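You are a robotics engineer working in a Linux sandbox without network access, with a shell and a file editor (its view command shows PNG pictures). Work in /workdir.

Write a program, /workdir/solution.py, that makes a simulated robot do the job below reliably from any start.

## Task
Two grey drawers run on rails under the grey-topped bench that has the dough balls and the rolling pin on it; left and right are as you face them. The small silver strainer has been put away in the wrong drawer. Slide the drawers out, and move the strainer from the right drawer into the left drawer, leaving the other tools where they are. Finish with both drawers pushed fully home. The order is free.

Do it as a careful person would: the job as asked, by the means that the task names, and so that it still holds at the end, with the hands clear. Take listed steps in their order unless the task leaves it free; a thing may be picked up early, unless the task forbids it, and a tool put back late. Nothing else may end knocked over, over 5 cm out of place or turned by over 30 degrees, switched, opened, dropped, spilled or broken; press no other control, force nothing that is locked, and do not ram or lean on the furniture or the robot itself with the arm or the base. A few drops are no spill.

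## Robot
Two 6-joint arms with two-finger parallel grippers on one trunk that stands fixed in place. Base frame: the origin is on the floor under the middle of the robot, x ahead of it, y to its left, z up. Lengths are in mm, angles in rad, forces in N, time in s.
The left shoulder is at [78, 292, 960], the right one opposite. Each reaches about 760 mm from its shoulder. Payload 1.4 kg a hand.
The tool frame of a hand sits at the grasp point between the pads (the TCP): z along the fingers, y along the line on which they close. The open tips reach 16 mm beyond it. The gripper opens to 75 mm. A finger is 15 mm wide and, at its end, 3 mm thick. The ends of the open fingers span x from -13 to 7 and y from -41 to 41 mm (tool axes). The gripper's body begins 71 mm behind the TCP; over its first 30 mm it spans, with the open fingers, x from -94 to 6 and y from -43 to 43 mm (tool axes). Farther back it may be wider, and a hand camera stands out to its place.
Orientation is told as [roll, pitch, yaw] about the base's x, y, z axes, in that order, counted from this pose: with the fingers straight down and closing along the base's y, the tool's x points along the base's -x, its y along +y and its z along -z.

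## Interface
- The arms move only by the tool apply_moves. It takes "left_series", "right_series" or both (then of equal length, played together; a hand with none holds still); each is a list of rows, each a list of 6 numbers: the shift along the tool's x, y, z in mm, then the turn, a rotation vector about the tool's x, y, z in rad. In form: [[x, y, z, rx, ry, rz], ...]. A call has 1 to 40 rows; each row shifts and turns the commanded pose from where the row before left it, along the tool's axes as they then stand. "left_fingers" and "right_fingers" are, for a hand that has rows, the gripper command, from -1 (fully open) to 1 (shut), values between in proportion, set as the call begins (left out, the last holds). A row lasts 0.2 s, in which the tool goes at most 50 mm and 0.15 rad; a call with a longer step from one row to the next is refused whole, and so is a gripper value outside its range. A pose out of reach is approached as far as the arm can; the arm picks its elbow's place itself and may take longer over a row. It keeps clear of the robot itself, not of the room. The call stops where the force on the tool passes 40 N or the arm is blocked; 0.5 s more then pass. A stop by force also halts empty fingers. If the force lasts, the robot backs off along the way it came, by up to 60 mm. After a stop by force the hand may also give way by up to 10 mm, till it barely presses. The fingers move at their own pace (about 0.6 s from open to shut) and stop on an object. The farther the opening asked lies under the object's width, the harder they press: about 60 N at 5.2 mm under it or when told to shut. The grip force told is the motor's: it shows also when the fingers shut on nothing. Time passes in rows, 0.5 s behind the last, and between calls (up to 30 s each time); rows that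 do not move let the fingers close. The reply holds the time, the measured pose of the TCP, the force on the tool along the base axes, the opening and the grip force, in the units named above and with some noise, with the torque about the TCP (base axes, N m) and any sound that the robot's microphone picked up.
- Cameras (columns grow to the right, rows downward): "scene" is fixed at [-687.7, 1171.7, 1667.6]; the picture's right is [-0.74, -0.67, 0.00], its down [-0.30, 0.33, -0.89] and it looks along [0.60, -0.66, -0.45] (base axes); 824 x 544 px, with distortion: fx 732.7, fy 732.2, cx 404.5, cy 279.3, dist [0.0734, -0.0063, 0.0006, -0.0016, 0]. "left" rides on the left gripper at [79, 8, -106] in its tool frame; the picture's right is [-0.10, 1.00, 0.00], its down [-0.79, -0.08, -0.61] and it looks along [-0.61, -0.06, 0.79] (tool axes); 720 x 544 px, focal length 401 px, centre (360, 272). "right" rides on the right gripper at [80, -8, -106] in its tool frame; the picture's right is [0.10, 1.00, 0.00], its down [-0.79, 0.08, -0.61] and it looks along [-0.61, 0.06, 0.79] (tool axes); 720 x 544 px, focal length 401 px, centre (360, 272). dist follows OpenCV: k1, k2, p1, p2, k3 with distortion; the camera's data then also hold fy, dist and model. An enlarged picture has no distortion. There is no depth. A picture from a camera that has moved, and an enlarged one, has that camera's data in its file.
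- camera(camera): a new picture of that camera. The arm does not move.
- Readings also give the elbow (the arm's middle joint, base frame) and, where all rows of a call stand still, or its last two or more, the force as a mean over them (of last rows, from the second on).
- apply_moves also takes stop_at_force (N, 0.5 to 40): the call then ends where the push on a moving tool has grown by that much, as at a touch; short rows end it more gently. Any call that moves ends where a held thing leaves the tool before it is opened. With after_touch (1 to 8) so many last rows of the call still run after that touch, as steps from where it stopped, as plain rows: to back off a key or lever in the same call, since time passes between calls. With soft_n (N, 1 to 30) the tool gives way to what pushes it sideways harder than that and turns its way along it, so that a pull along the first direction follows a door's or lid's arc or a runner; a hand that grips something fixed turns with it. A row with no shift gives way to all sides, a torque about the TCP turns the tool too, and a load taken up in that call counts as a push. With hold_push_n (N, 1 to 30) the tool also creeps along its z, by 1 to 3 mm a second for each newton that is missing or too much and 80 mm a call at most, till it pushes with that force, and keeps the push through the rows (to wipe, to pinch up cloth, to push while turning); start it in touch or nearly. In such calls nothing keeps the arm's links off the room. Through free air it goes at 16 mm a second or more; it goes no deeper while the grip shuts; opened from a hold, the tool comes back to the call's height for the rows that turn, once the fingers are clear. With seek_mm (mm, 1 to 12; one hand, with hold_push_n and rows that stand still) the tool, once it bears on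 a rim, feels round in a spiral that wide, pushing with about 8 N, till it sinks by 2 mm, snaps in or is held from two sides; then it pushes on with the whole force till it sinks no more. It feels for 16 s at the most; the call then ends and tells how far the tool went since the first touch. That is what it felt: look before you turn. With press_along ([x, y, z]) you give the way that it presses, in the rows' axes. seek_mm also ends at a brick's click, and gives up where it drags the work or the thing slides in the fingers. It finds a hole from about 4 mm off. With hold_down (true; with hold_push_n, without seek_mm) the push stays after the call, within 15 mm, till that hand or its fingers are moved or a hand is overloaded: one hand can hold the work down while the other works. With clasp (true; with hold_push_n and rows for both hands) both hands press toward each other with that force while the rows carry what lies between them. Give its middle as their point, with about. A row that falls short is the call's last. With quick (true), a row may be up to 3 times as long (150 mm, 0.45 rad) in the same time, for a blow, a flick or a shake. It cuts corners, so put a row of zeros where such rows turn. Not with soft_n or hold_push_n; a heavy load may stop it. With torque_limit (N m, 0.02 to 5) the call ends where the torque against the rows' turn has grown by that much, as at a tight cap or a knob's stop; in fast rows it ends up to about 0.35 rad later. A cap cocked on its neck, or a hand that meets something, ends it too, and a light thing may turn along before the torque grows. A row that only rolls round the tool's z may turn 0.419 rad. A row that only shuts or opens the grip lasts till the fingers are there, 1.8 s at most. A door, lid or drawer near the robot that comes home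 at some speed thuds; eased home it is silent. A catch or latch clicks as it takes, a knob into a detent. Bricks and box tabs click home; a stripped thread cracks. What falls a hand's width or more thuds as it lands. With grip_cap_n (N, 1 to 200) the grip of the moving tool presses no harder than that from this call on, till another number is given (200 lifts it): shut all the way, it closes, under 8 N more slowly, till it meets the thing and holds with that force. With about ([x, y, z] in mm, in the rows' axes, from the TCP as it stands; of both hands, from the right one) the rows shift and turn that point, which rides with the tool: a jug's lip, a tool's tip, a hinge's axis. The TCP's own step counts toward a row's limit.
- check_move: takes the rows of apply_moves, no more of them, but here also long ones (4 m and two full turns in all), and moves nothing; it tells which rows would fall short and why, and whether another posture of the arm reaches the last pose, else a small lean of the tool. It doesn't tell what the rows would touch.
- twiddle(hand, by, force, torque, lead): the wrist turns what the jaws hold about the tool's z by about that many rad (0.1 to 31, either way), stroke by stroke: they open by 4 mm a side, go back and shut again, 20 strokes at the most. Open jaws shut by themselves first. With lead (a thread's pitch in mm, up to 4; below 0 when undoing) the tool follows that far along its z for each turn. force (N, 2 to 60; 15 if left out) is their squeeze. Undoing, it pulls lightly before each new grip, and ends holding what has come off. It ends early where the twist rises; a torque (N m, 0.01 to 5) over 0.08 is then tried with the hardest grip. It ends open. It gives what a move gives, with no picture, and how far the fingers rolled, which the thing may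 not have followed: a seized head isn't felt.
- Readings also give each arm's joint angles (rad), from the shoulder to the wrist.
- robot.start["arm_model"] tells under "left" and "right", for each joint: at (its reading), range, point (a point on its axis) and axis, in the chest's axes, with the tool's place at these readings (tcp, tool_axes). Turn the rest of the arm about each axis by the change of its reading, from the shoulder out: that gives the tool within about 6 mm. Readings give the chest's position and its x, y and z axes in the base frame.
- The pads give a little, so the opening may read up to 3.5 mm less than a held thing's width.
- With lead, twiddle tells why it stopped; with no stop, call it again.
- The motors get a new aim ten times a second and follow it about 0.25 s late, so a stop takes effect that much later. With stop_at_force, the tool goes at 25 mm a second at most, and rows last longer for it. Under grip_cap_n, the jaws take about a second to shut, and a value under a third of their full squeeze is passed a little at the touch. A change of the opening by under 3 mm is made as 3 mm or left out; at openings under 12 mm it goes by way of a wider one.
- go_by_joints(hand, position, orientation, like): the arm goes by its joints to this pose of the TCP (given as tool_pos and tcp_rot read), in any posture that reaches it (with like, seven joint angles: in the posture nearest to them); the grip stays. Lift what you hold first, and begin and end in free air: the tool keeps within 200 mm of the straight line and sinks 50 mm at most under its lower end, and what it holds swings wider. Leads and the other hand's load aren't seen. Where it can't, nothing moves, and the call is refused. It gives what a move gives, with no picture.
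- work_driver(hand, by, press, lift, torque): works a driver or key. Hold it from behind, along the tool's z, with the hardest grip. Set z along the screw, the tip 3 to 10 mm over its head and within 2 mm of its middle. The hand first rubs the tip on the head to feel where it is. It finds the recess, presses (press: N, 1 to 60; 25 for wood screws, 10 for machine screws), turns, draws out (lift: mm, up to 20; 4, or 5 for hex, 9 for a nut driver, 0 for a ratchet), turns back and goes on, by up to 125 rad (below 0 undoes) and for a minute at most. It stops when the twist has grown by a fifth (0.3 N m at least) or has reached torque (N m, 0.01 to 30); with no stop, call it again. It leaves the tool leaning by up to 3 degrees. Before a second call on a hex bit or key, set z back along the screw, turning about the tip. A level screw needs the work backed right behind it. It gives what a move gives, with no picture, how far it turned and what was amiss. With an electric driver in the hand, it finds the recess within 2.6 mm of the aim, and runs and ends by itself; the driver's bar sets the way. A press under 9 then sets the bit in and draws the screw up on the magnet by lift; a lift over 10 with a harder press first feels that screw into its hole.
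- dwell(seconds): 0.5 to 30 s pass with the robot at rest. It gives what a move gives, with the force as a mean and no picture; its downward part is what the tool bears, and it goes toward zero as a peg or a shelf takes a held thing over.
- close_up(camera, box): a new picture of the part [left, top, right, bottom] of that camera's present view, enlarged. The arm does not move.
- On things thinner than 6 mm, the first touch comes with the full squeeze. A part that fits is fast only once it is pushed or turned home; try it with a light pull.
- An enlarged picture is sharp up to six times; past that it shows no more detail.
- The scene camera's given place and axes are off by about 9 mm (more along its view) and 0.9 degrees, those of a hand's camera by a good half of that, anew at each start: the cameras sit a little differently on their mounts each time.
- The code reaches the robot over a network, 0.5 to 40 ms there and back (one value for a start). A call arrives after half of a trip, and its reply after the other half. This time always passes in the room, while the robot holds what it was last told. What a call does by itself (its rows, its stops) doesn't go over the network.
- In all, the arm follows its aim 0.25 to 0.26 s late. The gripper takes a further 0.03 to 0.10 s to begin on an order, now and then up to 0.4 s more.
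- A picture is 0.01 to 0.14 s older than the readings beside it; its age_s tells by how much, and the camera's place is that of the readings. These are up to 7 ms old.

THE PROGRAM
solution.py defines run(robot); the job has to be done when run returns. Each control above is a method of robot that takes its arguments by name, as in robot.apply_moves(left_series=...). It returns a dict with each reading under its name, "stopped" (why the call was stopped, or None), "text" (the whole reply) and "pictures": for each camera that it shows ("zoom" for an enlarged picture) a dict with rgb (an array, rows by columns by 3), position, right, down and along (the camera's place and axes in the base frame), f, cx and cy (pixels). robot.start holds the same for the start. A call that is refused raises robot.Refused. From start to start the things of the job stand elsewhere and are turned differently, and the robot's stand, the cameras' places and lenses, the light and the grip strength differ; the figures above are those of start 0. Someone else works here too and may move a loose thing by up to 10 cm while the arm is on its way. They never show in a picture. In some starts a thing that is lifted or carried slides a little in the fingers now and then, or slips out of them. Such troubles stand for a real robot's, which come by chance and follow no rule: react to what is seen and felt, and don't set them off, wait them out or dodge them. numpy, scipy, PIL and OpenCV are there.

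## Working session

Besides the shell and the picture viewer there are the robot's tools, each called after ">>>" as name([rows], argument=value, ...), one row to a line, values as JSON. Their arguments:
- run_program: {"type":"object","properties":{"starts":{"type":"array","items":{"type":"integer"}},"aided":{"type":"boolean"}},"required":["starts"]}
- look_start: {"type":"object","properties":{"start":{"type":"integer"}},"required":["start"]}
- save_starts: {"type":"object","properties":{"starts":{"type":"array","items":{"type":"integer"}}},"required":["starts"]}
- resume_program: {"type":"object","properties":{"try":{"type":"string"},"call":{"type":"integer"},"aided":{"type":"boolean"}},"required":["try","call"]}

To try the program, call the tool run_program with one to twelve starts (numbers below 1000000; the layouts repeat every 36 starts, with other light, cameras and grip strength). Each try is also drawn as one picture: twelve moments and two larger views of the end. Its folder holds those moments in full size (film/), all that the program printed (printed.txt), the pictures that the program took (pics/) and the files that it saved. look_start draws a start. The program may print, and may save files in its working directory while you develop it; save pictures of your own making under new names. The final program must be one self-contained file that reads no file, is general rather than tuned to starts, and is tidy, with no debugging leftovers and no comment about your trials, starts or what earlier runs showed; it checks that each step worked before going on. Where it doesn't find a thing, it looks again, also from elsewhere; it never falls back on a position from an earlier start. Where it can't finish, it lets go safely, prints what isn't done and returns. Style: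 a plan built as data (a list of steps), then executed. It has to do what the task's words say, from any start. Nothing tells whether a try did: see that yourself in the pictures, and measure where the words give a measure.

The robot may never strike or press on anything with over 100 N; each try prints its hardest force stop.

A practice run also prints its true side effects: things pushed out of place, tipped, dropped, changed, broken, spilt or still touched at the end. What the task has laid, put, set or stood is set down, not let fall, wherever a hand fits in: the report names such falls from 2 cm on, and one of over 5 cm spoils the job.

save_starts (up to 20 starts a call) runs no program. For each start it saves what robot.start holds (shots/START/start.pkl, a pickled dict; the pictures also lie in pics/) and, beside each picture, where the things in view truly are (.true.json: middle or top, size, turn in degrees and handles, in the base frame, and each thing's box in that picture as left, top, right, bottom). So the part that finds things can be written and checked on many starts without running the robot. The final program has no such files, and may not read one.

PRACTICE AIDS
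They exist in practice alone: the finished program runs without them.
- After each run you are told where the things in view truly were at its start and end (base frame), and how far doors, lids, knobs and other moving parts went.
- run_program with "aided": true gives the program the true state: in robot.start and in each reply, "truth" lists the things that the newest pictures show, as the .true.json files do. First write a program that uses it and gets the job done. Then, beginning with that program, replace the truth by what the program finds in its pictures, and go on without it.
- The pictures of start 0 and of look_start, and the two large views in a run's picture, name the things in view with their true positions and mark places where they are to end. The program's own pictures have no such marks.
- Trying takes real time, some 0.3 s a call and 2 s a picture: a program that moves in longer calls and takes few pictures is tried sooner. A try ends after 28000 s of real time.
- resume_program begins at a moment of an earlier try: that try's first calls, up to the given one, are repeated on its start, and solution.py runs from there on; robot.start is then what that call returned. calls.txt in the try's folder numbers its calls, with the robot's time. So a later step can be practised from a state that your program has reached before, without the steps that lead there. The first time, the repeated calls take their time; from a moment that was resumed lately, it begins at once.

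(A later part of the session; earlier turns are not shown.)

```bash
cd /workdir/runs; for r in 018_start94 018_start99; do echo == $r; awk '/STRAINER/{exit} 1' $r/log.txt | grep "LOOK\|STROKE\|DRAG\|TROUBLE in run\|SHORT\|MOUNT\|BENCH" | cut -c1-150 | head -24; done; for r in 018_*; do echo "== $r"; grep -h "TRANSFER\|PEEK\|SIGHT\|^HAND" $r/log.txt | cut -c1-150; done | cut -d'[' -f1-3,5 | head -120
```

```text
== 018_start94
MOUNT [-7.5  0.   9.7]
MOUNT [ 4.1  1.9 -3.3]
BENCH [575.5  42.5  -0. ] [ 0.   0.  -0.4]
STROKE right 320.0 ('right', array([90., 45.,  0.]), 130.0) 1.0s
LOOK 7 right good [11, 60, 31] 0.75 corr [-5.2 -5.4  3.4] [-0.9 -0.9  0.2] off [  5.3   6.5 -10.2] slides [ 0.  -0.4] [0.0, 0.0] [822.0, -101.0, 720.0
DRAG (array([-1., -0., -0.]), np.float64(130.41588693086788)) {'to_stop': False} stopped False [-128.8 -180.   750.1]
LOOK 8 right good [16, 59, 66] 0.68 corr [ 0.1  0.2 -0.7] [-0.4 -0.7  0.4] off [ 5.1  6.2 -9.5] slides [  0. 128.] [0.0, 129.9] [692.0, -100.0, 720.0]
STROKE right 320.0 ('right', array([90., 10.,  0.]), 320.0) 0.6s
LOOK 9 right good [0, 60, 2] 0.78 corr [ 4.9  4.  -1.4] [0.7 1.7 0.6] off [ 0.2  2.3 -8.1] slides [  0.  127.8] [0.0, 129.9] [692.0, -100.0, 720.0] -1
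DRAG (array([-1., -0., -0.]), np.float64(192.21305708174958)) {'to_stop': False} stopped False [-313.3 -185.6  749.8]
LOOK 10 right good [0, 49, 3] 0.74 corr [ 0.1  5.5 -2.2] [-1.2 -0.9  0.5] off [ 0.  -3.2 -6. ] slides [  0.  313.7] [0.0, 320.0] [502.0, -100.0, 720.0
STROKE right 320.0 None 0.1s
STROKE left 320.0 ('left', array([-90.,  35.,   0.]), 60.0) 0.9s
LOOK 11 left good [49, 0, 23] 0.71 corr [ 1.1  0.8 -5.6] [ 0.  -1.  -0.4] off [-1.1 -1.9 10.3] slides [  0.6 313.7] [0.0, 320.0] [502.0, -100.0, 720.0
DRAG (array([-1., -0., -0.]), np.float64(59.4013205355725)) {'to_stop': False} stopped False [-58.7 174.4 751.6]
LOOK 12 left good [59, 0, 10] 0.53 corr [ 1.4 -1.4  7.1] [ 0.  -0.4  0.1] off [-2.5 -0.5  3.2] slides [ 43.  313.7] [56.5, 320.0] [502.0, -100.0, 720.
STROKE left 320.0 ('left', array([-90.,  35.,   0.]), 52.94090558661962) 0.8s
LOOK 13 left BAD [42, 0, 16] 0.50 corr [0. 0. 0.] [ 0.  0. -0.] off [-2.5 -0.5  3.2] slides [ 43.  313.7] [56.5, 320.0] [502.0, -100.0, 720.0] -178.0 
LOOK 14 left good [61, 0, 22] 0.60 corr [-2.9  6.8 -2.9] [-0.2  0.4  0.1] off [ 0.4 -7.3  6.1] slides [ 49.3 313.7] [56.5, 320.0] [502.0, -100.0, 720.
DRAG (array([-1., -0., -0.]), np.float64(3.6454350766321326)) {'to_stop': False} stopped False [-54.2 178.  746.6]
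LOOK 15 left good [49, 0, 10] 0.50 corr [-1.9 -6.9  5.8] [ 0.1 -0.1  0. ] off [ 2.4 -0.5  0.2] slides [ 45.9 313.7] [56.5, 320.0] [502.0, -100.0, 720.
STROKE left 320.0 ('left', array([-90.,  15.,   0.]), 300.4205345886895) 0.8s
LOOK 16 left good [61, 0, 26] 0.86 corr [-3.3  2.4  1.6] [-0.2  1.7  0.4] off [ 5.7 -2.9 -1.4] slides [ 63.1 313.7] [56.5, 320.0] [502.0, -100.0, 720.
DRAG (array([-1., -0., -0.]), np.float64(237.27509936735535)) {'to_stop': False} stopped False [-298.4  166.9  750.1]
== 018_start99
MOUNT [ 1.5 -0.4  2.7]
MOUNT [1.1 0.  5.7]
BENCH [524.1  48.3   0. ] [ 0.   0.  -0.1]
STROKE right 320.0 ('right', array([90., 40.,  0.]), 100.0) 0.9s
LOOK 7 right good [11, 55, 27] 0.75 corr [ 4.6  0.3 -2. ] [-1.   2.7 -1.8] off [-4.6  2.9  7.8] slides [0. 1.] [0.0, 0.0] [749.0, -130.0, 720.0] -178.
DRAG (array([-1., -0., -0.]), np.float64(99.04973544476721)) {'to_stop': False} stopped False [ -99.8 -176.5  749.3]
LOOK 8 right good [11, 65, 52] 0.71 corr [-0.8  3.4  0.4] [ 0.6  0.5 -0.7] off [-3.8 -0.5  7.4] slides [  0.  102.6] [0.0, 97.8] [651.0, -129.0, 720.0
STROKE right 320.0 ('right', array([90., 10.,  0.]), 270.595004028688) 0.6s
LOOK 9 right good [0, 48, 10] 0.69 corr [-6.1 -0.6  7.9] [-0.2 -1.9  0.4] off [ 2.3  0.1 -0.4] slides [  0.  103.5] [0.0, 97.8] [651.0, -129.0, 720.0]
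DRAG (array([-1., -0., -0.]), np.float64(167.12499068096858)) {'to_stop': False} stopped False [-268.1 -173.8  749.3]
LOOK 10 right good [0, 53, 1] 0.64 corr [ 2.4 -0.  -0.1] [ 0.4  1.7 -0.3] off [-0.1  0.2 -0.3] slides [  0.  266.9] [0.0, 258.9] [490.0, -129.0, 720.0
STROKE right 320.0 None 0.2s
STROKE left 320.0 ('left', array([-90.,  40.,   0.]), 90.0) 0.9s
LOOK 11 left good [47, 0, 30] 0.68 corr [ 0.6 -3.9 -4. ] [-0.3 -0.1  0.3] off [-0.6  0.7  9.3] slides [  0.8 266.9] [0.0, 258.9] [490.0, -129.0, 720.0
DRAG (array([-1., -0., -0.]), np.float64(89.17588056362932)) {'to_stop': False} stopped False [-87.1 175.7 748.8]
LOOK 12 left good [64, 0, 22] 0.53 corr [-4.   0.6 10.5] [-0.3 -0.2  0.7] off [ 3.3  0.1 -1.2] slides [ 68.8 266.9] [83.9, 258.9] [490.0, -129.0, 720.
STROKE left 320.0 ('left', array([-90.,  10.,   0.]), 271.6853453009903) 0.7s
LOOK 13 left BAD [12, 0, 11] 0.30 corr [0. 0. 0.] [ 0. -0. -0.] off [ 3.3  0.1 -1.2] slides [ 68.8 266.9] [83.9, 258.9] [490.0, -129.0, 720.0] -178.0 
LOOK 14 left good [30, 0, 40] 0.62 corr [ 3.   5.2 -6.5] [ 0.  -0.3 -1.3] off [ 0.3 -5.1  5.3] slides [ 70.4 266.9] [83.9, 258.9] [490.0, -129.0, 720.
STROKE left 320.0 ('left', array([-90.,  10.,   0.]), 270.08603705120004) 0.7s
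LOOK 15 left good [45, 0, 21] 0.69 corr [-0.9 -2.9  1.6] [-0.1  0.2  0.3] off [ 1.2 -2.2  3.7] slides [ 87.2 266.9] [83.7, 258.9] [490.0, -129.0, 720.
DRAG (array([-1., -0., -0.]), np.float64(182.84218189423183)) {'to_stop': False} stopped False [-262.9  174.3  749.2]
LOOK 16 left good [51, 0, 8] 0.74 corr [1.3 0.1 2.1] [-0.3  1.2  0.3] off [-0.1 -2.3  1.7] slides [260.6 266.9] [259.2, 258.9] [490.0, -129.0, 720.0] 
STROKE left 320.0 None 0.1s
== 018_start70
TRANSFER 3.64 right width 14 [-58.4   0.    6.6] z [ 3.4  0.  -9.4] out [ -21.4 -140.   730. ] 0 in 
PEEK 21 [-2.  -2.9  1.5] [-1.8  0.7 -0.7] 0.61 0.67 [583.0, -161.0, 720.0] -2.0 0 
  SIGHT True [ 2.1  2.4 -2.1]
PEEK 22 [ 1.3  0.4 -1.3] [-1.9 -0.2  0.3] 0.59 0.73 [583.0, -161.0, 720.0] -2.0 0 
  SIGHT True [-1.3  0.2  1.5]
HAND 23 17.3 [308.0, 312.6] [584.0, -163.0, 720.0] 0.0 1 
HAND 25 26.2 [308.0, 312.6] [563.0, -137.0, 720.0] 1.0 3 
TRANSFER 3.36 right width 14 [-58.4   0.    6.6] z [ 3.4  0.  -9.4] out [ -27.7 -180.   730. ] -40 in 
PEEK 36 [-1.8 -0.6 -0.6] [-1.5  0.3 -1.3] 0.64 0.71 [563.0, -137.0, 720.0] 1.0 3 
  SIGHT True [ 1.9 -0.6  0.2]
PEEK 37 [ 4.8 -2.9 -2.8] [ 1.   1.  -0.1] 0.59 0.72 [563.0, -137.0, 720.0] 1.0 3 
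  SIGHT True [-4.6  2.7  1.8]
HAND 38 17.0 [308.0, 312.6] [564.0, -139.0, 720.0] 2.0 3 
HAND 40 25.9 [308.0, 312.6] [557.0, -152.0, 720.0] -38.0 3 
TRANSFER 3.88 left width 14 [-59.5   0.    6.1] z [ 5.   0.  -8.7] out [ -7.7 228.  730. ] 0 in 
PEEK 51 [24.6 16.4 12.8] [1.8 1.8 4.2] 0.49 0.56 [613.0, -153.0, 720.0] -35.0 2 
  SIGHT False [0. 0. 0.]
TRANSFER 6.62 right width 14 [-77.   -1.7   6.1] z [ 4.2  2.5 -8.7] out [ 23.2 140.  731. ] 10 in 
PEEK 62 [-1.9 -1.3 -0.6] [-0.1  1.1  1.4] 0.68 0.69 [614.0, -152.0, 720.0] -35.0 3 
  SIGHT True [ 3.1  2.9 -0.6]
PEEK 63 [ 2.6  0.2 -0.4] [0.2 1.5 2.3] 0.59 0.68 [614.0, -152.0, 720.0] -35.0 3 
  SIGHT True [-0.7  2.4 -1.4]
HAND 64 17.0 [308.0, 312.6] [615.0, -151.0, 720.0] -35.0 3 
HAND 66 25.9 [307.9, 312.6] [603.0, 137.0, 720.0] 2.0 2 
== 018_start78
TRANSFER 3.03 left width 4 [-23.1 -23.7   3.2] z [ 4.6 -3.9 -8. ] out [ -1.9 236.  730. ] 0 in 
PEEK 25 [-7.3  0.7  2.9] [-1.5 -0.3 -0.3] 0.52 0.71 [457.0, -170.0, 720.0] -7.0 3 
  SIGHT True [ 7.4 -0.8 -3.3]
PEEK 26 [-0.9 -0.1 -1.2] [-2.4 -1.1 -0.4] 0.62 0.72 [457.0, -170.0, 720.0] -7.0 3 
  SIGHT True [1.  0.  0.9]
HAND 27 2.6 [309.4, 313.3] [460.0, -174.0, 725.0] -12.0 8 
HAND 29 16.0 [309.4, 313.3] [537.0, 224.0, 720.0] -4.0 3 
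== 018_start80
TRANSFER 3.05 right width 14 [-58.4   0.    6.6] z [ 3.4  0.  -9.4] out [ -19. -140.  730.] 0 in 
PEEK 21 [ 3.8 -1.5 -1.8] [-1.1  5.5 -1.6] 0.62 0.69 [564.0, -126.0, 720.0] -5.0 3 
  SIGHT True [-3.5 -0.1 -3.7]
PEEK 22 [-0.   1.4 -2.2] [-1.  -0.1 -0.4] 0.57 0.73 [564.0, -126.0, 720.0] -5.0 3 
  SIGHT True [-0.  -1.6  2.4]
HAND 23 17.3 [311.2, 318.6] [564.0, -128.0, 720.0] -3.0 2 
HAND 25 26.2 [311.2, 318.6] [558.0, -89.0, 720.0] 0.0 3 
TRANSFER 2.72 left width 14 [-76.4   0.9   6.5] z [ 3.4 -1.3 -9.3] out [ -5.6 236.  730. ] 10 in 
PEEK 37 [ -4.9 -20.6  10.3] [-2.9  3.4  0.2] 0.40 0.47 [558.0, -89.0, 720.0] 0.0 3 
  SIGHT False [0. 0. 0.]
TRANSFER 3.06 left width 4 [-23.1 -23.7   3.2] z [ 4.6 -3.9 -8. ] out [ -6. 236. 730.] 0 in 
PEEK 49 [3.3 1.7 0.5] [-0.8 -0.8 -1.2] 0.63 0.74 [558.0, -89.0, 720.0] 0.0 3 
  SIGHT True [-2.8 -2.1 -0.5]
PEEK 50 [1.3 0.2 0.8] [-0.5 -1.5  0.8] 0.59 0.69 [558.0, -89.0, 720.0] 0.0 3 
  SIGHT True [-1.7  0.1 -0.4]
HAND 51 5.1 [311.2, 318.6] [572.0, -80.0, 722.0] -21.0 4 
HAND 53 16.0 [311.2, 318.6] [584.0, 291.0, 723.0] -24.0 5 
== 018_start87
TRANSFER 3.15 left width 4 [23.9 23.7  2.5] z [-6.7  3.9 -6.3] out [-42.5 236.  730. ] 180 in 
PEEK 23 [1.2 2.1 4.5] [-1.3 -0.8  1.4] 0.62 0.62 [600.0, -56.0, 720.0] 178.0 0 
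  SIGHT True [-1.6 -1.7 -4.7]
PEEK 24 [ 6.2 -0.3 -3.5] [ 0.2 -0.6  0.7] 0.65 0.65 [600.0, -56.0, 720.0] 178.0 0 
  SIGHT True [-6.4  0.6  3.8]
HAND 25 4.0 [320.0, 310.2] [606.0, -70.0, 723.0] 166.0 5 
HAND 27 16.1 [320.0, 310.2] [633.0, 324.0, 720.0] 168.0 2 
== 018_start88
TRANSFER 3.01 left width 14 [-73.4   0.    7. ] z [ -0.9   0.  -10. ] out [-128.  292.  730.] 70 in 
PEEK 25 [ 2.9 -1.8 -2.1] [-0.9  1.4 -0.3] 0.58 0.75 [410.0, -75.0, 720.0] -1.0 0 
  SIGHT True [-2.7  1.6  0.4]
PEEK 26 [ 1.9  4.4 -2.1] [0.  3.  1.9] 0.61 0.81 [410.0, -75.0, 720.0] -1.0 0 
  SIGHT True [-1.4 -1.9 -1.8]
HAND 27 17.1 [268.8, 277.9] [410.0, -75.0, 720.0] -2.0 0 
HAND 29 26.1 [268.8, 277.9] [380.0, 294.0, 725.0] 70.0 5 
== 018_start89
TRANSFER 2.98 right width 14 [-69.1  -0.    4.9] z [-7.1  0.  -7.1] out [-130.4  124.   730. ] -161 in 
PEEK 25 [-0.7  1.9  2.8] [ 0.6  0.3 -0.4] 0.28 0.48 [489.0, -179.0, 720.0] -178.0 3 
  SIGHT True [ 0.8 -1.6 -2.4]
PEEK 26 [1.4 1.1 0.4] [-1.2  2.3  0.1] 0.44 0.62 [489.0, -179.0, 720.0] -178.0 3 
  SIGHT True [-0.9 -1.   2.4]
HAND 27 17.2 [308.7, 311.3] [490.0, -178.0, 720.0] -177.0 3 
HAND 29 26.2 [308.7, 311.3] [484.0, 137.0, 720.0] -163.0 0 
== 018_start90
TRANSFER 4.60 right width 4 [ -2.4 -33.    3.2] z [ 6.  0. -8.] out [-210.9  276.   731.9] 90 in 
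PEEK 22 [-8.7 -2.9  5.3] [1.8 0.4 2. ] 0.47 0.60 [572.0, -226.0, 720.0] 5.0 3 
  SIGHT True [ 7.5  3.  -4.3]
PEEK 23 [-1.4 -3.   1.5] [4.  0.5 1. ] 0.52 0.64 [572.0, -226.0, 720.0] 5.0 3 
  SIGHT True [0.8 3.1 0.8]
HAND 24 3.6 [318.9, 315.2] [577.0, -230.0, 720.0] 5.0 6 
HAND 26 15.6 [318.9, 315.2] [481.0, 181.0, 724.0] 88.0 3 
== 018_start91
TRANSFER 3.27 right width 4 [ 12.8 -30.5   3.7] z [-3.8 -1.4 -9.1] out [-200.1  124.   730. ] 178 in 
PEEK 28 [ 1.2 -0.   0.4] [1.9 0.1 0.2] 0.66 0.66 [524.0, -179.0, 720.0] -178.0 3 
  SIGHT True [-1.1  0.3 -1.4]
PEEK 29 [ 3.2  0.3 -7.6] [-0.7 -0.8  0.6] 0.66 0.69 [524.0, -179.0, 720.0] -178.0 3 
  SIGHT True [-2.8 -0.2  8.2]
HAND 30 4.5 [316.8, 320.0] [530.0, -169.0, 722.0] -169.0 8 
HAND 32 16.2 [316.8, 320.0]
== 018_start94
TRANSFER 1.87 left width 4 [ 13.1 -31.2   3.6] z [-4.5  0.4 -8.9] out [-165.  252.  730.] 170 in 
PEEK 28 [-8.1 -5.   5.9] [-3.5 -1.1 -0.1] 0.57 0.63 [502.0, -100.0, 720.0] -178.0 3 
  SIGHT True [ 8.2  4.6 -3.7]
PEEK 29 [-1.5 -0.6 -0.5] [-0.7  1.7 -1.1] 0.54 0.62 [502.0, -100.0, 720.0] -178.0 3 
  SIGHT True [0.7 0.3 0.5]
HAND 30 5.0 [288.3, 320.0] [504.0, -97.0, 720.0] -174.0 3 
HAND 32 16.0 [288.3, 320.0] [457.0, 295.0, 723.0] 173.0 5 
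== 018_start96
TRANSFER 2.41 left width 14 [-50.3  -1.6   3.7] z [-8.2  2.3 -5.2] out [-216.6  292.   731. ] 80 in 
PEEK 25 [2.6 0.8 1.9] [-1.5 -0.2 -1.2] 0.64 0.71 [507.0, -160.0, 720.0] -178.0 3 
  SIGHT True [-2.7  0.5 -2. ]
PEEK 26 [-1.4  1.5  2.4] [-2.7  0.8  0.2] 0.55 0.60 [507.0, -160.0, 720.0] -178.0 3 
  SIGHT True [ 1.6 -1.2 -1.5]
HAND 27 16.6 [317.1, 314.7] [507.0, -159.0, 720.0] -176.0 1 
HAND 28 0.0 [317.1, 314.7] [353.0, 228.0, 702.0] 79.0 161 
HAND 30 26.0 [317.1, 314.7] [353.0, 228.0, 702.0] 79.0 161 
TRANSFER 1.96 left width 62 [  1.4  -2.4 -25.8] z [-0.9  1.5  9.8] out [-177.8  244.   697.5] -170 in 
PEEK 41 [-5.6  2.1 11.3] [ 2.1 -1.1  1. ] 0.53 0.53 [353.0, 228.0, 702.0] 79.0 161 
  SIGHT True [  6.1  -1.1 -11.3]
PEEK 42 [-0.3  1.5  4.3] [ 2.2 -1.6 -0.6] 0.56 0.57 [353.0, 228.0, 702.0] 79.0 161 
  SIGHT True [ 1.  -0.5 -4.2]
HAND 43 59.9 [317.1, 314.7] [356.0, 230.0, 702.0] 77.0 163 
HAND 45 74.0 [317.1, 314.7] [440.0, 252.0, 702.0] -171.0 163 
== 018_start98
TRANSFER 2.12 left width 4 [ 13.1 -31.2   3.6] z [-4.5  0.4 -8.9] out [-140.5  252.   730. ] 170 in 
PEEK 26 [-1.6  0.7 -4.7] [-0.4 -0.7  1.3] 0.33 0.49 [480.0, -129.0, 720.0] -178.0 3 
  SIGHT True [ 2.4 -0.4  5.1]
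PEEK 27 [ 0.3 -0.7  4.7] [-2.9 -0.4 -0. ] 0.50 0.67 [480.0, -129.0, 720.0] -178.0 3 
```

```bash
cd /workdir/dev && wc -l a_base.py b_view.py c_bench.py d_strainer.py e_arm.py f_plan.py g_job.py z_debug.py && cat g_job.py
```

```text
   95 a_base.py
  149 b_view.py
  183 c_bench.py
  175 d_strainer.py
  126 e_arm.py
  354 f_plan.py
  326 g_job.py
   77 z_debug.py
 1485 total

# ---------------------------------------------------------------------------------------------
# The job
# ---------------------------------------------------------------------------------------------

# Where a camera stands and what it aims at, in a drawer's frame, to see all that lies in it.
STANDS = [((0, 0, 1080), (200, 0, FLOOR_Z)), ((20, 110, 1060), (170, 30, FLOOR_Z)),
          ((130, 0, 1080), (260, 0, FLOOR_Z)), ((20, -110, 1060), (170, -30, FLOOR_Z))]
MORE_STANDS = [((90, 130, 1020), (290, -40, FLOOR_Z)), ((70, 0, 1020), (330, 0, FLOOR_Z)),
               ((90, -130, 1020), (290, 40, FLOOR_Z))]

# How high the strainer's rim may lie: upright, face down, or on something.
RIM_HEIGHTS = FLOOR_Z + np.array([34, 4, 19, 48, 62, 76, 90])


def bench_from(sightings):
    """The bench's pose in the base frame, if two sightings from well apart agree on it."""
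    for (_, *first), (_, *second) in itertools.combinations(sightings, 2):
        read, true = [second[k][:3, 3] - first[k][:3, 3] for k in (0, 1)]
        rotation = turn(np.arctan2(np.cross(true, read)[2], true[:2] @ read[:2]) * EZ)
        slant = turn_vector(first[0][:3, :3].T @ rotation @ first[1][:3, :3])
        agreed = np.linalg.norm(rotation @ true - read) < 22 and np.linalg.norm(slant) < 0.25
        if agreed and np.linalg.norm(read) > 150:
            middle = first[0][:3, 3] + read / 2 - rotation @ (first[1][:3, 3] + true / 2)
            return pose(rotation, middle * (1, 1, 0))
    return None


class Job:
    """What the robot knows of the drawers, and the things that it can do with them."""

    def __init__(self, robot):
        self.arms = [Arm(robot, hand) for hand in SIDE]
        self.slides, self.doubt = dict(SHUT), dict(SHUT)
        self.active = None  # the arm that is not parked
        self.laid = False  # whether the strainer was last set down in the left drawer as planned
        self.transfers = self.halts = 0  # how often it was reached for, and set down on the way

    def look(self, arm):
        """Takes a picture, and corrects by it where the hand and the drawers are thought to be.
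        Returns its view in the bench frame, or None if it doesn't show enough of the bench."""
        view = arm.take_view()
        tool_turn = square_up(view, (arm.pose @ view.mount)[:3, :3], 10) @ view.mount[:3, :3].T
        guess = pose(tool_turn, (np.linalg.inv(arm.bench) @ view.tool)[:3, 3]) @ view.mount
        fix = fit_edges(view, guess, self.slides, {name: self.doubt[name] + 6 for name in SIDE})
        if not fix.good:
            return None
        arm.learn(view.tool, fix.camera @ np.linalg.inv(view.mount))
        for name in SIDE:
            if fix.met[name] >= 25:
                trust = 1.0 if self.doubt[name] else 0.4
                self.slides[name] += trust * (fix.slides[name] - self.slides[name])
                self.doubt[name] = 0.0
        return replace(view, camera=fix.camera)

    def look_from(self, arm, stand):
        """Looks from this tool pose and, if the bench doesn't show there, from higher up."""
        self.travel(arm, stand)
        if self.look(arm):
            return True
        higher = shifted(stand, (-20, 0, 50))
        if hand_risk(arm, higher[None], arm.read("opening"), self.slides)[0] > 1:
            return False
        arm.go([higher])
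        view = self.look(arm)
        arm.go([stand])
        return view is not None

    def travel(self, arm, goal):
        if self.active is not arm:
            self.park()
        self.active = arm
        arm.take_aim()
        arm.go(plan_travel(arm, goal, self.slides))

    def park(self):
        """Takes the hand that was last at work out of the way."""
        if self.active:
            self.travel(self.active, self.active.as_true(park_reading(self.active.hand)))
        self.active = None

    def note_mishap(self):
        """Has the next plans avoid the hand's present pose, and the next looks doubt the slides."""
        if self.active:
            self.active.mishaps.append(self.active.pose)
        self.doubt = {name: max(doubt, 10.0) for name, doubt in self.doubt.items()}

    def find_drawers(self):
        """Learns where each camera sits on its hand, and looks for the bench from several places."""
        for arm in self.arms:
            arm.take_aim()
            raised = shifted(arm.reading, max(980 - arm.reading[2, 3], 0) * EZ)
            arm.go_as_read([raised, home_reading(arm.hand)])
            views = []
            for opening in (0, OPEN):
                arm.set_fingers(opening)
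                views.append(arm.take_view())
            arm.mount_error = arm.mount_error + mount_error(views)
        sightings, bench = [], None
        for stand, arm in itertools.product([(0, 250), (35, 200), (-35, 200), (0, 450)], self.arms):
            if bench is None:
                arm.go_as_read([home_reading(arm.hand, *stand)])
                view = arm.take_view()
                fix = find_bench(view)
                if fix.share > 0.68 and min(fix.met["left"], fix.met["right"]) >= 20:
                    sightings.append((arm, view.tool, fix.camera @ np.linalg.inv(view.mount)))
                    bench = bench_from(sightings)
        if bench is None:
            raise Trouble("the two drawers were not seen")
        for arm in self.arms:
            arm.bench, arm.bench_turn = bench, bench[:3, :3]
            arm.go_as_read([park_reading(arm.hand)])
        for arm, reading, true in sightings:
            arm.learn(reading, true)

    def stroke(self, name, arm, grip, end):
        """Takes a drawer by its handle and slides it toward an end. Tells whether it was felt to
        come to a stop."""
        arm.set_fingers(BAR_OPENING)
        if not self.look_from(arm, backed(bar_grip(name, self.slides, grip), BAR_APPROACH)):
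            raise Trouble(f"the {name} drawer's handle was not seen")
        held, outward = bar_grip(name, self.slides, grip), end > 0
        try:
            arm.follow([backed(held, 40), held])
            if not 7 < arm.set_fingers(0, grip_cap_n=200) < 17:
                raise Trouble(f"the {name} drawer's handle was missed")
            way = -EX if outward and end > self.slides[name] else EX
            stopped = arm.drag(way, abs(end - self.slides[name]), to_stop=not outward)
        finally:
            if 7 < arm.read("opening") < 17:
                self.slides[name], self.doubt[name] = float(np.clip(-arm.pose[0, 3], 0, TRAVEL)), 20.0
            arm.set_fingers(24)
            arm.go([backed(arm.pose, BAR_APPROACH)], CREEP)
        self.look(arm)
        return stopped

    def slide_out(self, name):
        for _ in range(4):
            before, plan = self.slides[name], plan_stroke(self.arms, name, TRAVEL, self.slides)
            if plan:
                self.stroke(name, *plan)
            if self.slides[name] < before + 15:
                break
        if self.slides[name] < 200:
            raise Trouble(f"the {name} drawer came out only {self.slides[name]:.0f} mm")

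    def push_home(self, name):
        for _ in range(4):
            before = self.slides[name]
            plan = plan_stroke(self.arms, name, 0.0, {**self.slides, name: max(before, 1.0)})
            if plan and self.stroke(name, *plan) and self.slides[name] < 7:
                return
            if self.slides[name] > before - 15:
                break
        raise Trouble(f"the {name} drawer still stands out {self.slides[name]:.0f} mm")

    def view_drawer(self, name, stands):
        """Looks into a drawer from these stands, with the hand that reaches them best."""
        origin = drawer_origin(name, self.slides)
        plans = {arm: [plan_view(arm, origin + eye, origin + target, self.slides)
                       for eye, target in stands] for arm in self.arms}
        arm = min(plans, key=lambda arm: sum(cost for cost, _ in plans[arm]) + 0.1 * (arm.hand != name))
        views = []
        for _, goal in plans[arm]:
            self.travel(arm, goal)
            if arm.read("opening") < OPEN - 2:
                arm.set_fingers(OPEN)
            views.append(self.look(arm))
        return [view for view in views if view]

    def survey(self, name):
        views = self.view_drawer(name, STANDS)
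        if len(views) < 3:
            views += self.view_drawer(name, MORE_STANDS)
        if len(views) < 3:
            raise Trouble(f"the {name} drawer was not seen well")
        return views

    def spot_strainer(self, views, heights):
        """The strainer's pose, if the views of some drawers show it with its rim near these heights."""
        places = grid(np.arange(INSIDE_FRONT + 20, INSIDE_BACK - 30, 3), span(INSIDE_HALF + 10, 3), (0,))
        found = []
        for name, height in itertools.product(views, heights):
            origin = drawer_origin(name, self.slides) + height * EZ
            strainer = find_strainer(views[name], places + origin)
            found.append((certainty(views[name], strainer, self.slides), strainer))
        best, strainer = max(found, key=lambda option: option[0])
        return strainer if best > 0.52 else None

    def search_strainer(self, views):
        """The strainer's pose in either drawer, however it lies. Adds views where it needs them."""
        for more_stands in (False, True):
            for name in SIDE if more_stands else ():
                views[name] += self.view_drawer(name, MORE_STANDS)
            for heights in (RIM_HEIGHTS[:2], RIM_HEIGHTS):
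                strainer = self.spot_strainer(views, heights)
                if strainer is not None:
                    return strainer
        raise Trouble("the strainer was not seen")

    def is_put_away(self, strainer):
        """Whether the strainer lies low inside the left drawer. If it fell there or lies on top of
        something, it is taken up and set down again, unless that has been tried time and again."""
        enough = self.transfers > 4
        if strainer is None or not (self.laid or enough):
            return False
        centres = place(strainer, STRAINER_SPHERES[:, :3]) - drawer_origin("left", self.slides)
        top = (centres[:, 2] + STRAINER_SPHERES[:, 3]).max()
        return (centres[:, 0].min() > INSIDE_FRONT - 8 and np.abs(centres[:, 1]).max() < INSIDE_HALF + 8
                and top < (FRONT_TOP_Z - 4 if enough else RIM_Z - 6))

    def move_strainer(self):
        """Takes the strainer on, till it is seen to lie well in the left drawer."""
        for _ in range(6):
            views = {"left": self.survey("left")}
            if self.laid and self.is_put_away(self.spot_strainer(views, RIM_HEIGHTS[:2])):
                return
            views["right"] = self.survey("right")
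            strainer = self.search_strainer(views)
            if self.is_put_away(strainer):
                return
            clutter = [Clutter(views[name], name, self.slides, strainer) for name in SIDE]
            may_halt = self.halts < 2 and strainer[1, 3] < 0
            self.take_over(strainer, plan_next_transfer(self.arms, strainer, self.slides, clutter, may_halt))
        raise Trouble("the strainer doesn't lie well")

    def take_over(self, strainer, transfer):
        """Picks the strainer up and sets it down. What the readings mean over its new place is
        learnt first, since the strainer will block the camera's view there."""
        arm, grasp, way_out, way_in = transfer.arm, transfer.grasp, transfer.way_out, transfer.way_in
        self.look_from(arm, way_in[-1])
        over_place = arm.reading, arm.pose
        self.look_from(arm, way_out[-1])
        arm.set_fingers(grasp.opening)
        retreat = way_out[2:]
        try:
            arm.follow([way_out[2]])
            if not self.sight_strainer(arm, strainer, grasp, 22):
                raise Trouble("the strainer is no longer where it was seen")
            retreat, self.laid = way_out[1:], False
            self.transfers += 1
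            arm.follow([way_out[1]])
            self.sight_strainer(arm, strainer, grasp, 14)
            arm.follow([way_out[1], shifted(way_out[0], -grasp.sink * EZ)])
            if not grasp.holds(arm.set_fingers(0, grip_cap_n=40)):
                raise Trouble("the strainer was missed")
            arm.take_aim()
            low = shifted(way_in[0], (arm.pose[2, 3] - way_out[0][2, 3]) * EZ)
            retreat = []
            self.carry(arm, grasp, way_out, [*transfer.carry, *way_in[-2:0:-1], low], over_place)
            retreat, self.laid = way_in[1:], transfer.landing[1, 3] > 0
            self.halts += not self.laid
        except Trouble:
            arm.mishaps.append(way_out[0])
            raise
        finally:
            arm.take_aim()
            arm.set_fingers(grasp.release)
            arm.follow(retreat or [shifted(arm.pose, max(way_out[-1][2, 3] - arm.pose[2, 3], 1) * EZ)], 20)

    def sight_strainer(self, arm, strainer, grasp, leeway):
        """Tells whether the strainer shows from close by, within so many mm of where it should.
        If so, corrects by it where the hand is thought to be."""
        view = arm.take_view()
        view = replace(view, camera=arm.pose @ view.mount).shrunk(2)
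        seen = refind_strainer(view, strainer)
        shift = ((strainer - seen) @ grasp.tool)[:3, 3]
        twist = turn_vector(seen[:3, :3] @ strainer[:3, :3].T)[2]
        if certainty([view], seen, self.slides) < 0.4 or np.linalg.norm(shift) > leeway or abs(twist) > 0.17:
            return False
        arm.learn(view.tool, shifted(arm.pose, shift))
        return True

    def carry(self, arm, grasp, way_out, way_on, over_place):
        """Takes the held strainer through these poses, or else back to where it lay."""
        passed = [way_out[0]]
        try:
            for corner in [*way_out[1:], *way_on]:
                if corner is way_on[0]:
                    arm.learn(*over_place)
                arm.follow([corner], 12 if min(corner[2, 3], passed[-1][2, 3]) < way_out[-1][2, 3] - 30 else 30)
                if not grasp.holds(arm.read("opening")):
                    raise Trouble("the strainer slipped out")
                passed.append(corner)
        except Trouble:
            if grasp.holds(arm.set_fingers(0)):
                arm.follow(passed[::-1])
            raise


@dataclass
class Step:
    """What is to be done, the job's method that does it and checks it, and how often to try."""
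    what: str
    action: Callable
    arguments: tuple = ()
    tries: int = 4


PLAN = [
    Step("find the two drawers", Job.find_drawers, tries=2),
    Step("slide the right drawer out", Job.slide_out, ("right",)),
    Step("slide the left drawer out", Job.slide_out, ("left",)),
    Step("move the strainer into the left drawer", Job.move_strainer, tries=8),
    Step("push the left drawer home", Job.push_home, ("left",)),
    Step("push the right drawer home", Job.push_home, ("right",)),
    Step("take the hands clear", Job.park),
]


def run(robot):
    job = Job(robot)
    for number, step in enumerate(PLAN):
        for _ in range(step.tries):
            try:
                step.action(job, *step.arguments)
                break
            except (Trouble, robot.Refused) as trouble:
                print(f"Trying to {step.what}: {trouble}")
                job.note_mishap()
        else:
            with suppress(Trouble, robot.Refused):
                job.park()
            print("Not done: " + "; ".join(rest.what for rest in PLAN[number:]))
            return
    print("The strainer lies in the left drawer, and both drawers are home.")
```

```bash
cd /workdir/dev && cat e_arm.py
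```

```text
# ---------------------------------------------------------------------------------------------
# The arms
# ---------------------------------------------------------------------------------------------

OPEN = 75.0


class Trouble(Exception):
    """A step went otherwise than planned."""


class Arm:
    """Moves one hand, and keeps track of how its readings relate to the bench.

    The hand's orientation is read some degrees wrong and its place a few mm, so the two are
    related to the bench separately, and anew with every picture.
    """

    def __init__(self, robot, hand):
        self.robot, self.hand, self.reply, self.aim = robot, hand, robot.start, None
        self.bench, self.bench_turn, self.offset = np.eye(4), np.eye(3), np.zeros(3)
        self.mount_error = np.zeros(3)
        self.mishaps = []  # the poses in which something went wrong

    def read(self, name):
        return self.reply[f"{self.hand}_{name}"]

    @property
    def reading(self):
        rotation = Rotation.from_euler("xyz", self.read("tcp_rot")).as_matrix()
        return pose(rotation @ FINGERS_DOWN, self.read("tool_pos"))

    def as_read(self, poses):
        """What the readings say when the tool is in these poses of the bench frame."""
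        positions = poses[..., :3, 3] @ self.bench[:3, :3].T + self.bench[:3, 3] + self.offset
        return poses_of(self.bench_turn @ poses[..., :3, :3], positions)

    def as_true(self, reading):
        position = (reading[:3, 3] - self.offset - self.bench[:3, 3]) @ self.bench[:3, :3]
        return pose(self.bench_turn.T @ reading[:3, :3], position)

    @property
    def pose(self):
        return self.as_true(self.reading)

    def learn(self, reading, true):
        self.bench_turn = reading[:3, :3] @ true[:3, :3].T
        self.offset = reading[:3, 3] - (self.bench @ true)[:3, 3]

    def take_view(self):
        picture = self.robot.camera(camera=self.hand)["pictures"][self.hand]
        return view_of(picture, self.reading, self.read("opening"), self.mount_error)

    def take_aim(self):
        """Makes the present pose the commanded one: the arm is eased, and rows count from here."""
        self.aim = self.reading
        with suppress(self.robot.Refused):
            self.reply = self.robot.go_by_joints(
                hand=self.hand, position=self.read("tool_pos"), orientation=self.read("tcp_rot"),
                like=self.read("joint angles"))

    def command(self, aims):
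        """Commands these poses in turn, as far as they are in reach. True if all are."""
        for first in range(0, len(aims), 40):
            chunk = np.array([self.aim, *aims[first:first + 40]])
            steps = np.linalg.inv(chunk[:-1]) @ chunk[1:]
            rows = np.c_[steps[:, :3, 3], turn_vector(steps[:, :3, :3])].tolist()
            verdict = self.robot.check_move(**{f"{self.hand}_series": rows})["text"]
            short = re.search(r"fall short: rows? (\d+)", verdict)
            rows = rows[:int(short[1]) - 1] if short else rows
            if rows:
                self.run_rows(rows, chunk[len(rows)])
            if short:
                return False
        return True

    def run_rows(self, rows, aim, **options):
        self.reply = self.robot.apply_moves(**{f"{self.hand}_series": rows}, **options)
        self.aim = aim
        stopped = "it leant on something" if "leant on" in self.reply["text"] else self.reply["stopped"]
        if stopped:
            self.take_aim()
            raise Trouble(f"the {self.hand} arm was stopped: {stopped}")

    def set_fingers(self, opening, **options):
        """Returns the opening at which the fingers come to rest."""
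        options[f"{self.hand}_fingers"] = 1 - 2 * opening / OPEN
        self.run_rows([[0] * 6] * 4, self.aim, **options)
        return self.read("opening")

    def go_as_read(self, readings, step=STRIDE):
        if not self.command(through([self.aim, *readings], step)):
            raise Trouble(f"the {self.hand} arm can't reach")

    def go(self, path, step=STRIDE):
        """Moves through poses of the bench frame, by at most step in each row."""
        self.go_as_read(self.as_read(np.array(path)), step)

    def follow(self, path, step=12.0):
        """Moves through poses of the bench frame step by step, leading the aim by as much as the
        soft joints lag."""
        start = pose(self.aim[:3, :3], self.reading[:3, 3])
        lead = self.aim[:3, 3] - start[:3, 3]
        for wanted in through([start, *self.as_read(np.array(path))], step)[1:]:
            if not self.command(between(self.aim, shifted(wanted, lead), step / 2)):
                self.go_as_read([wanted], step / 2)
            lead = np.clip(lead + 0.6 * (wanted[:3, 3] - self.reading[:3, 3]), -20, 20)

    def drag(self, way, distance, to_stop):
        """Drags what the hand holds along a way of the bench frame; if there is a stop at that
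        distance, slowly up to it. Tells whether the thing came to a stop."""
        way, start = self.bench[:3, :3] @ way, self.reading[:3, 3]
        gone, stalls = 0.0, 0
        while gone < distance + (25 if to_stop else -3) and stalls < 2:
            left = distance - gone
            stroke, step = (left - 20, 10) if left > 30 else (5, 0.5) if to_stop else (left, 3)
            if not self.command(between(self.aim, shifted(self.aim, stroke * way), step)):
                break
            gain = (self.reading[:3, 3] - start) @ way - gone
            gone += gain
            taut = (gone > 15 or np.linalg.norm(self.read("wrist_force")) > 27
                    or (self.aim[:3, 3] - self.reading[:3, 3]) @ way > 45)
            stalls = stalls + 1 if taut and gain < 0.4 * stroke else 0
        self.take_aim()
        return stalls == 2
```

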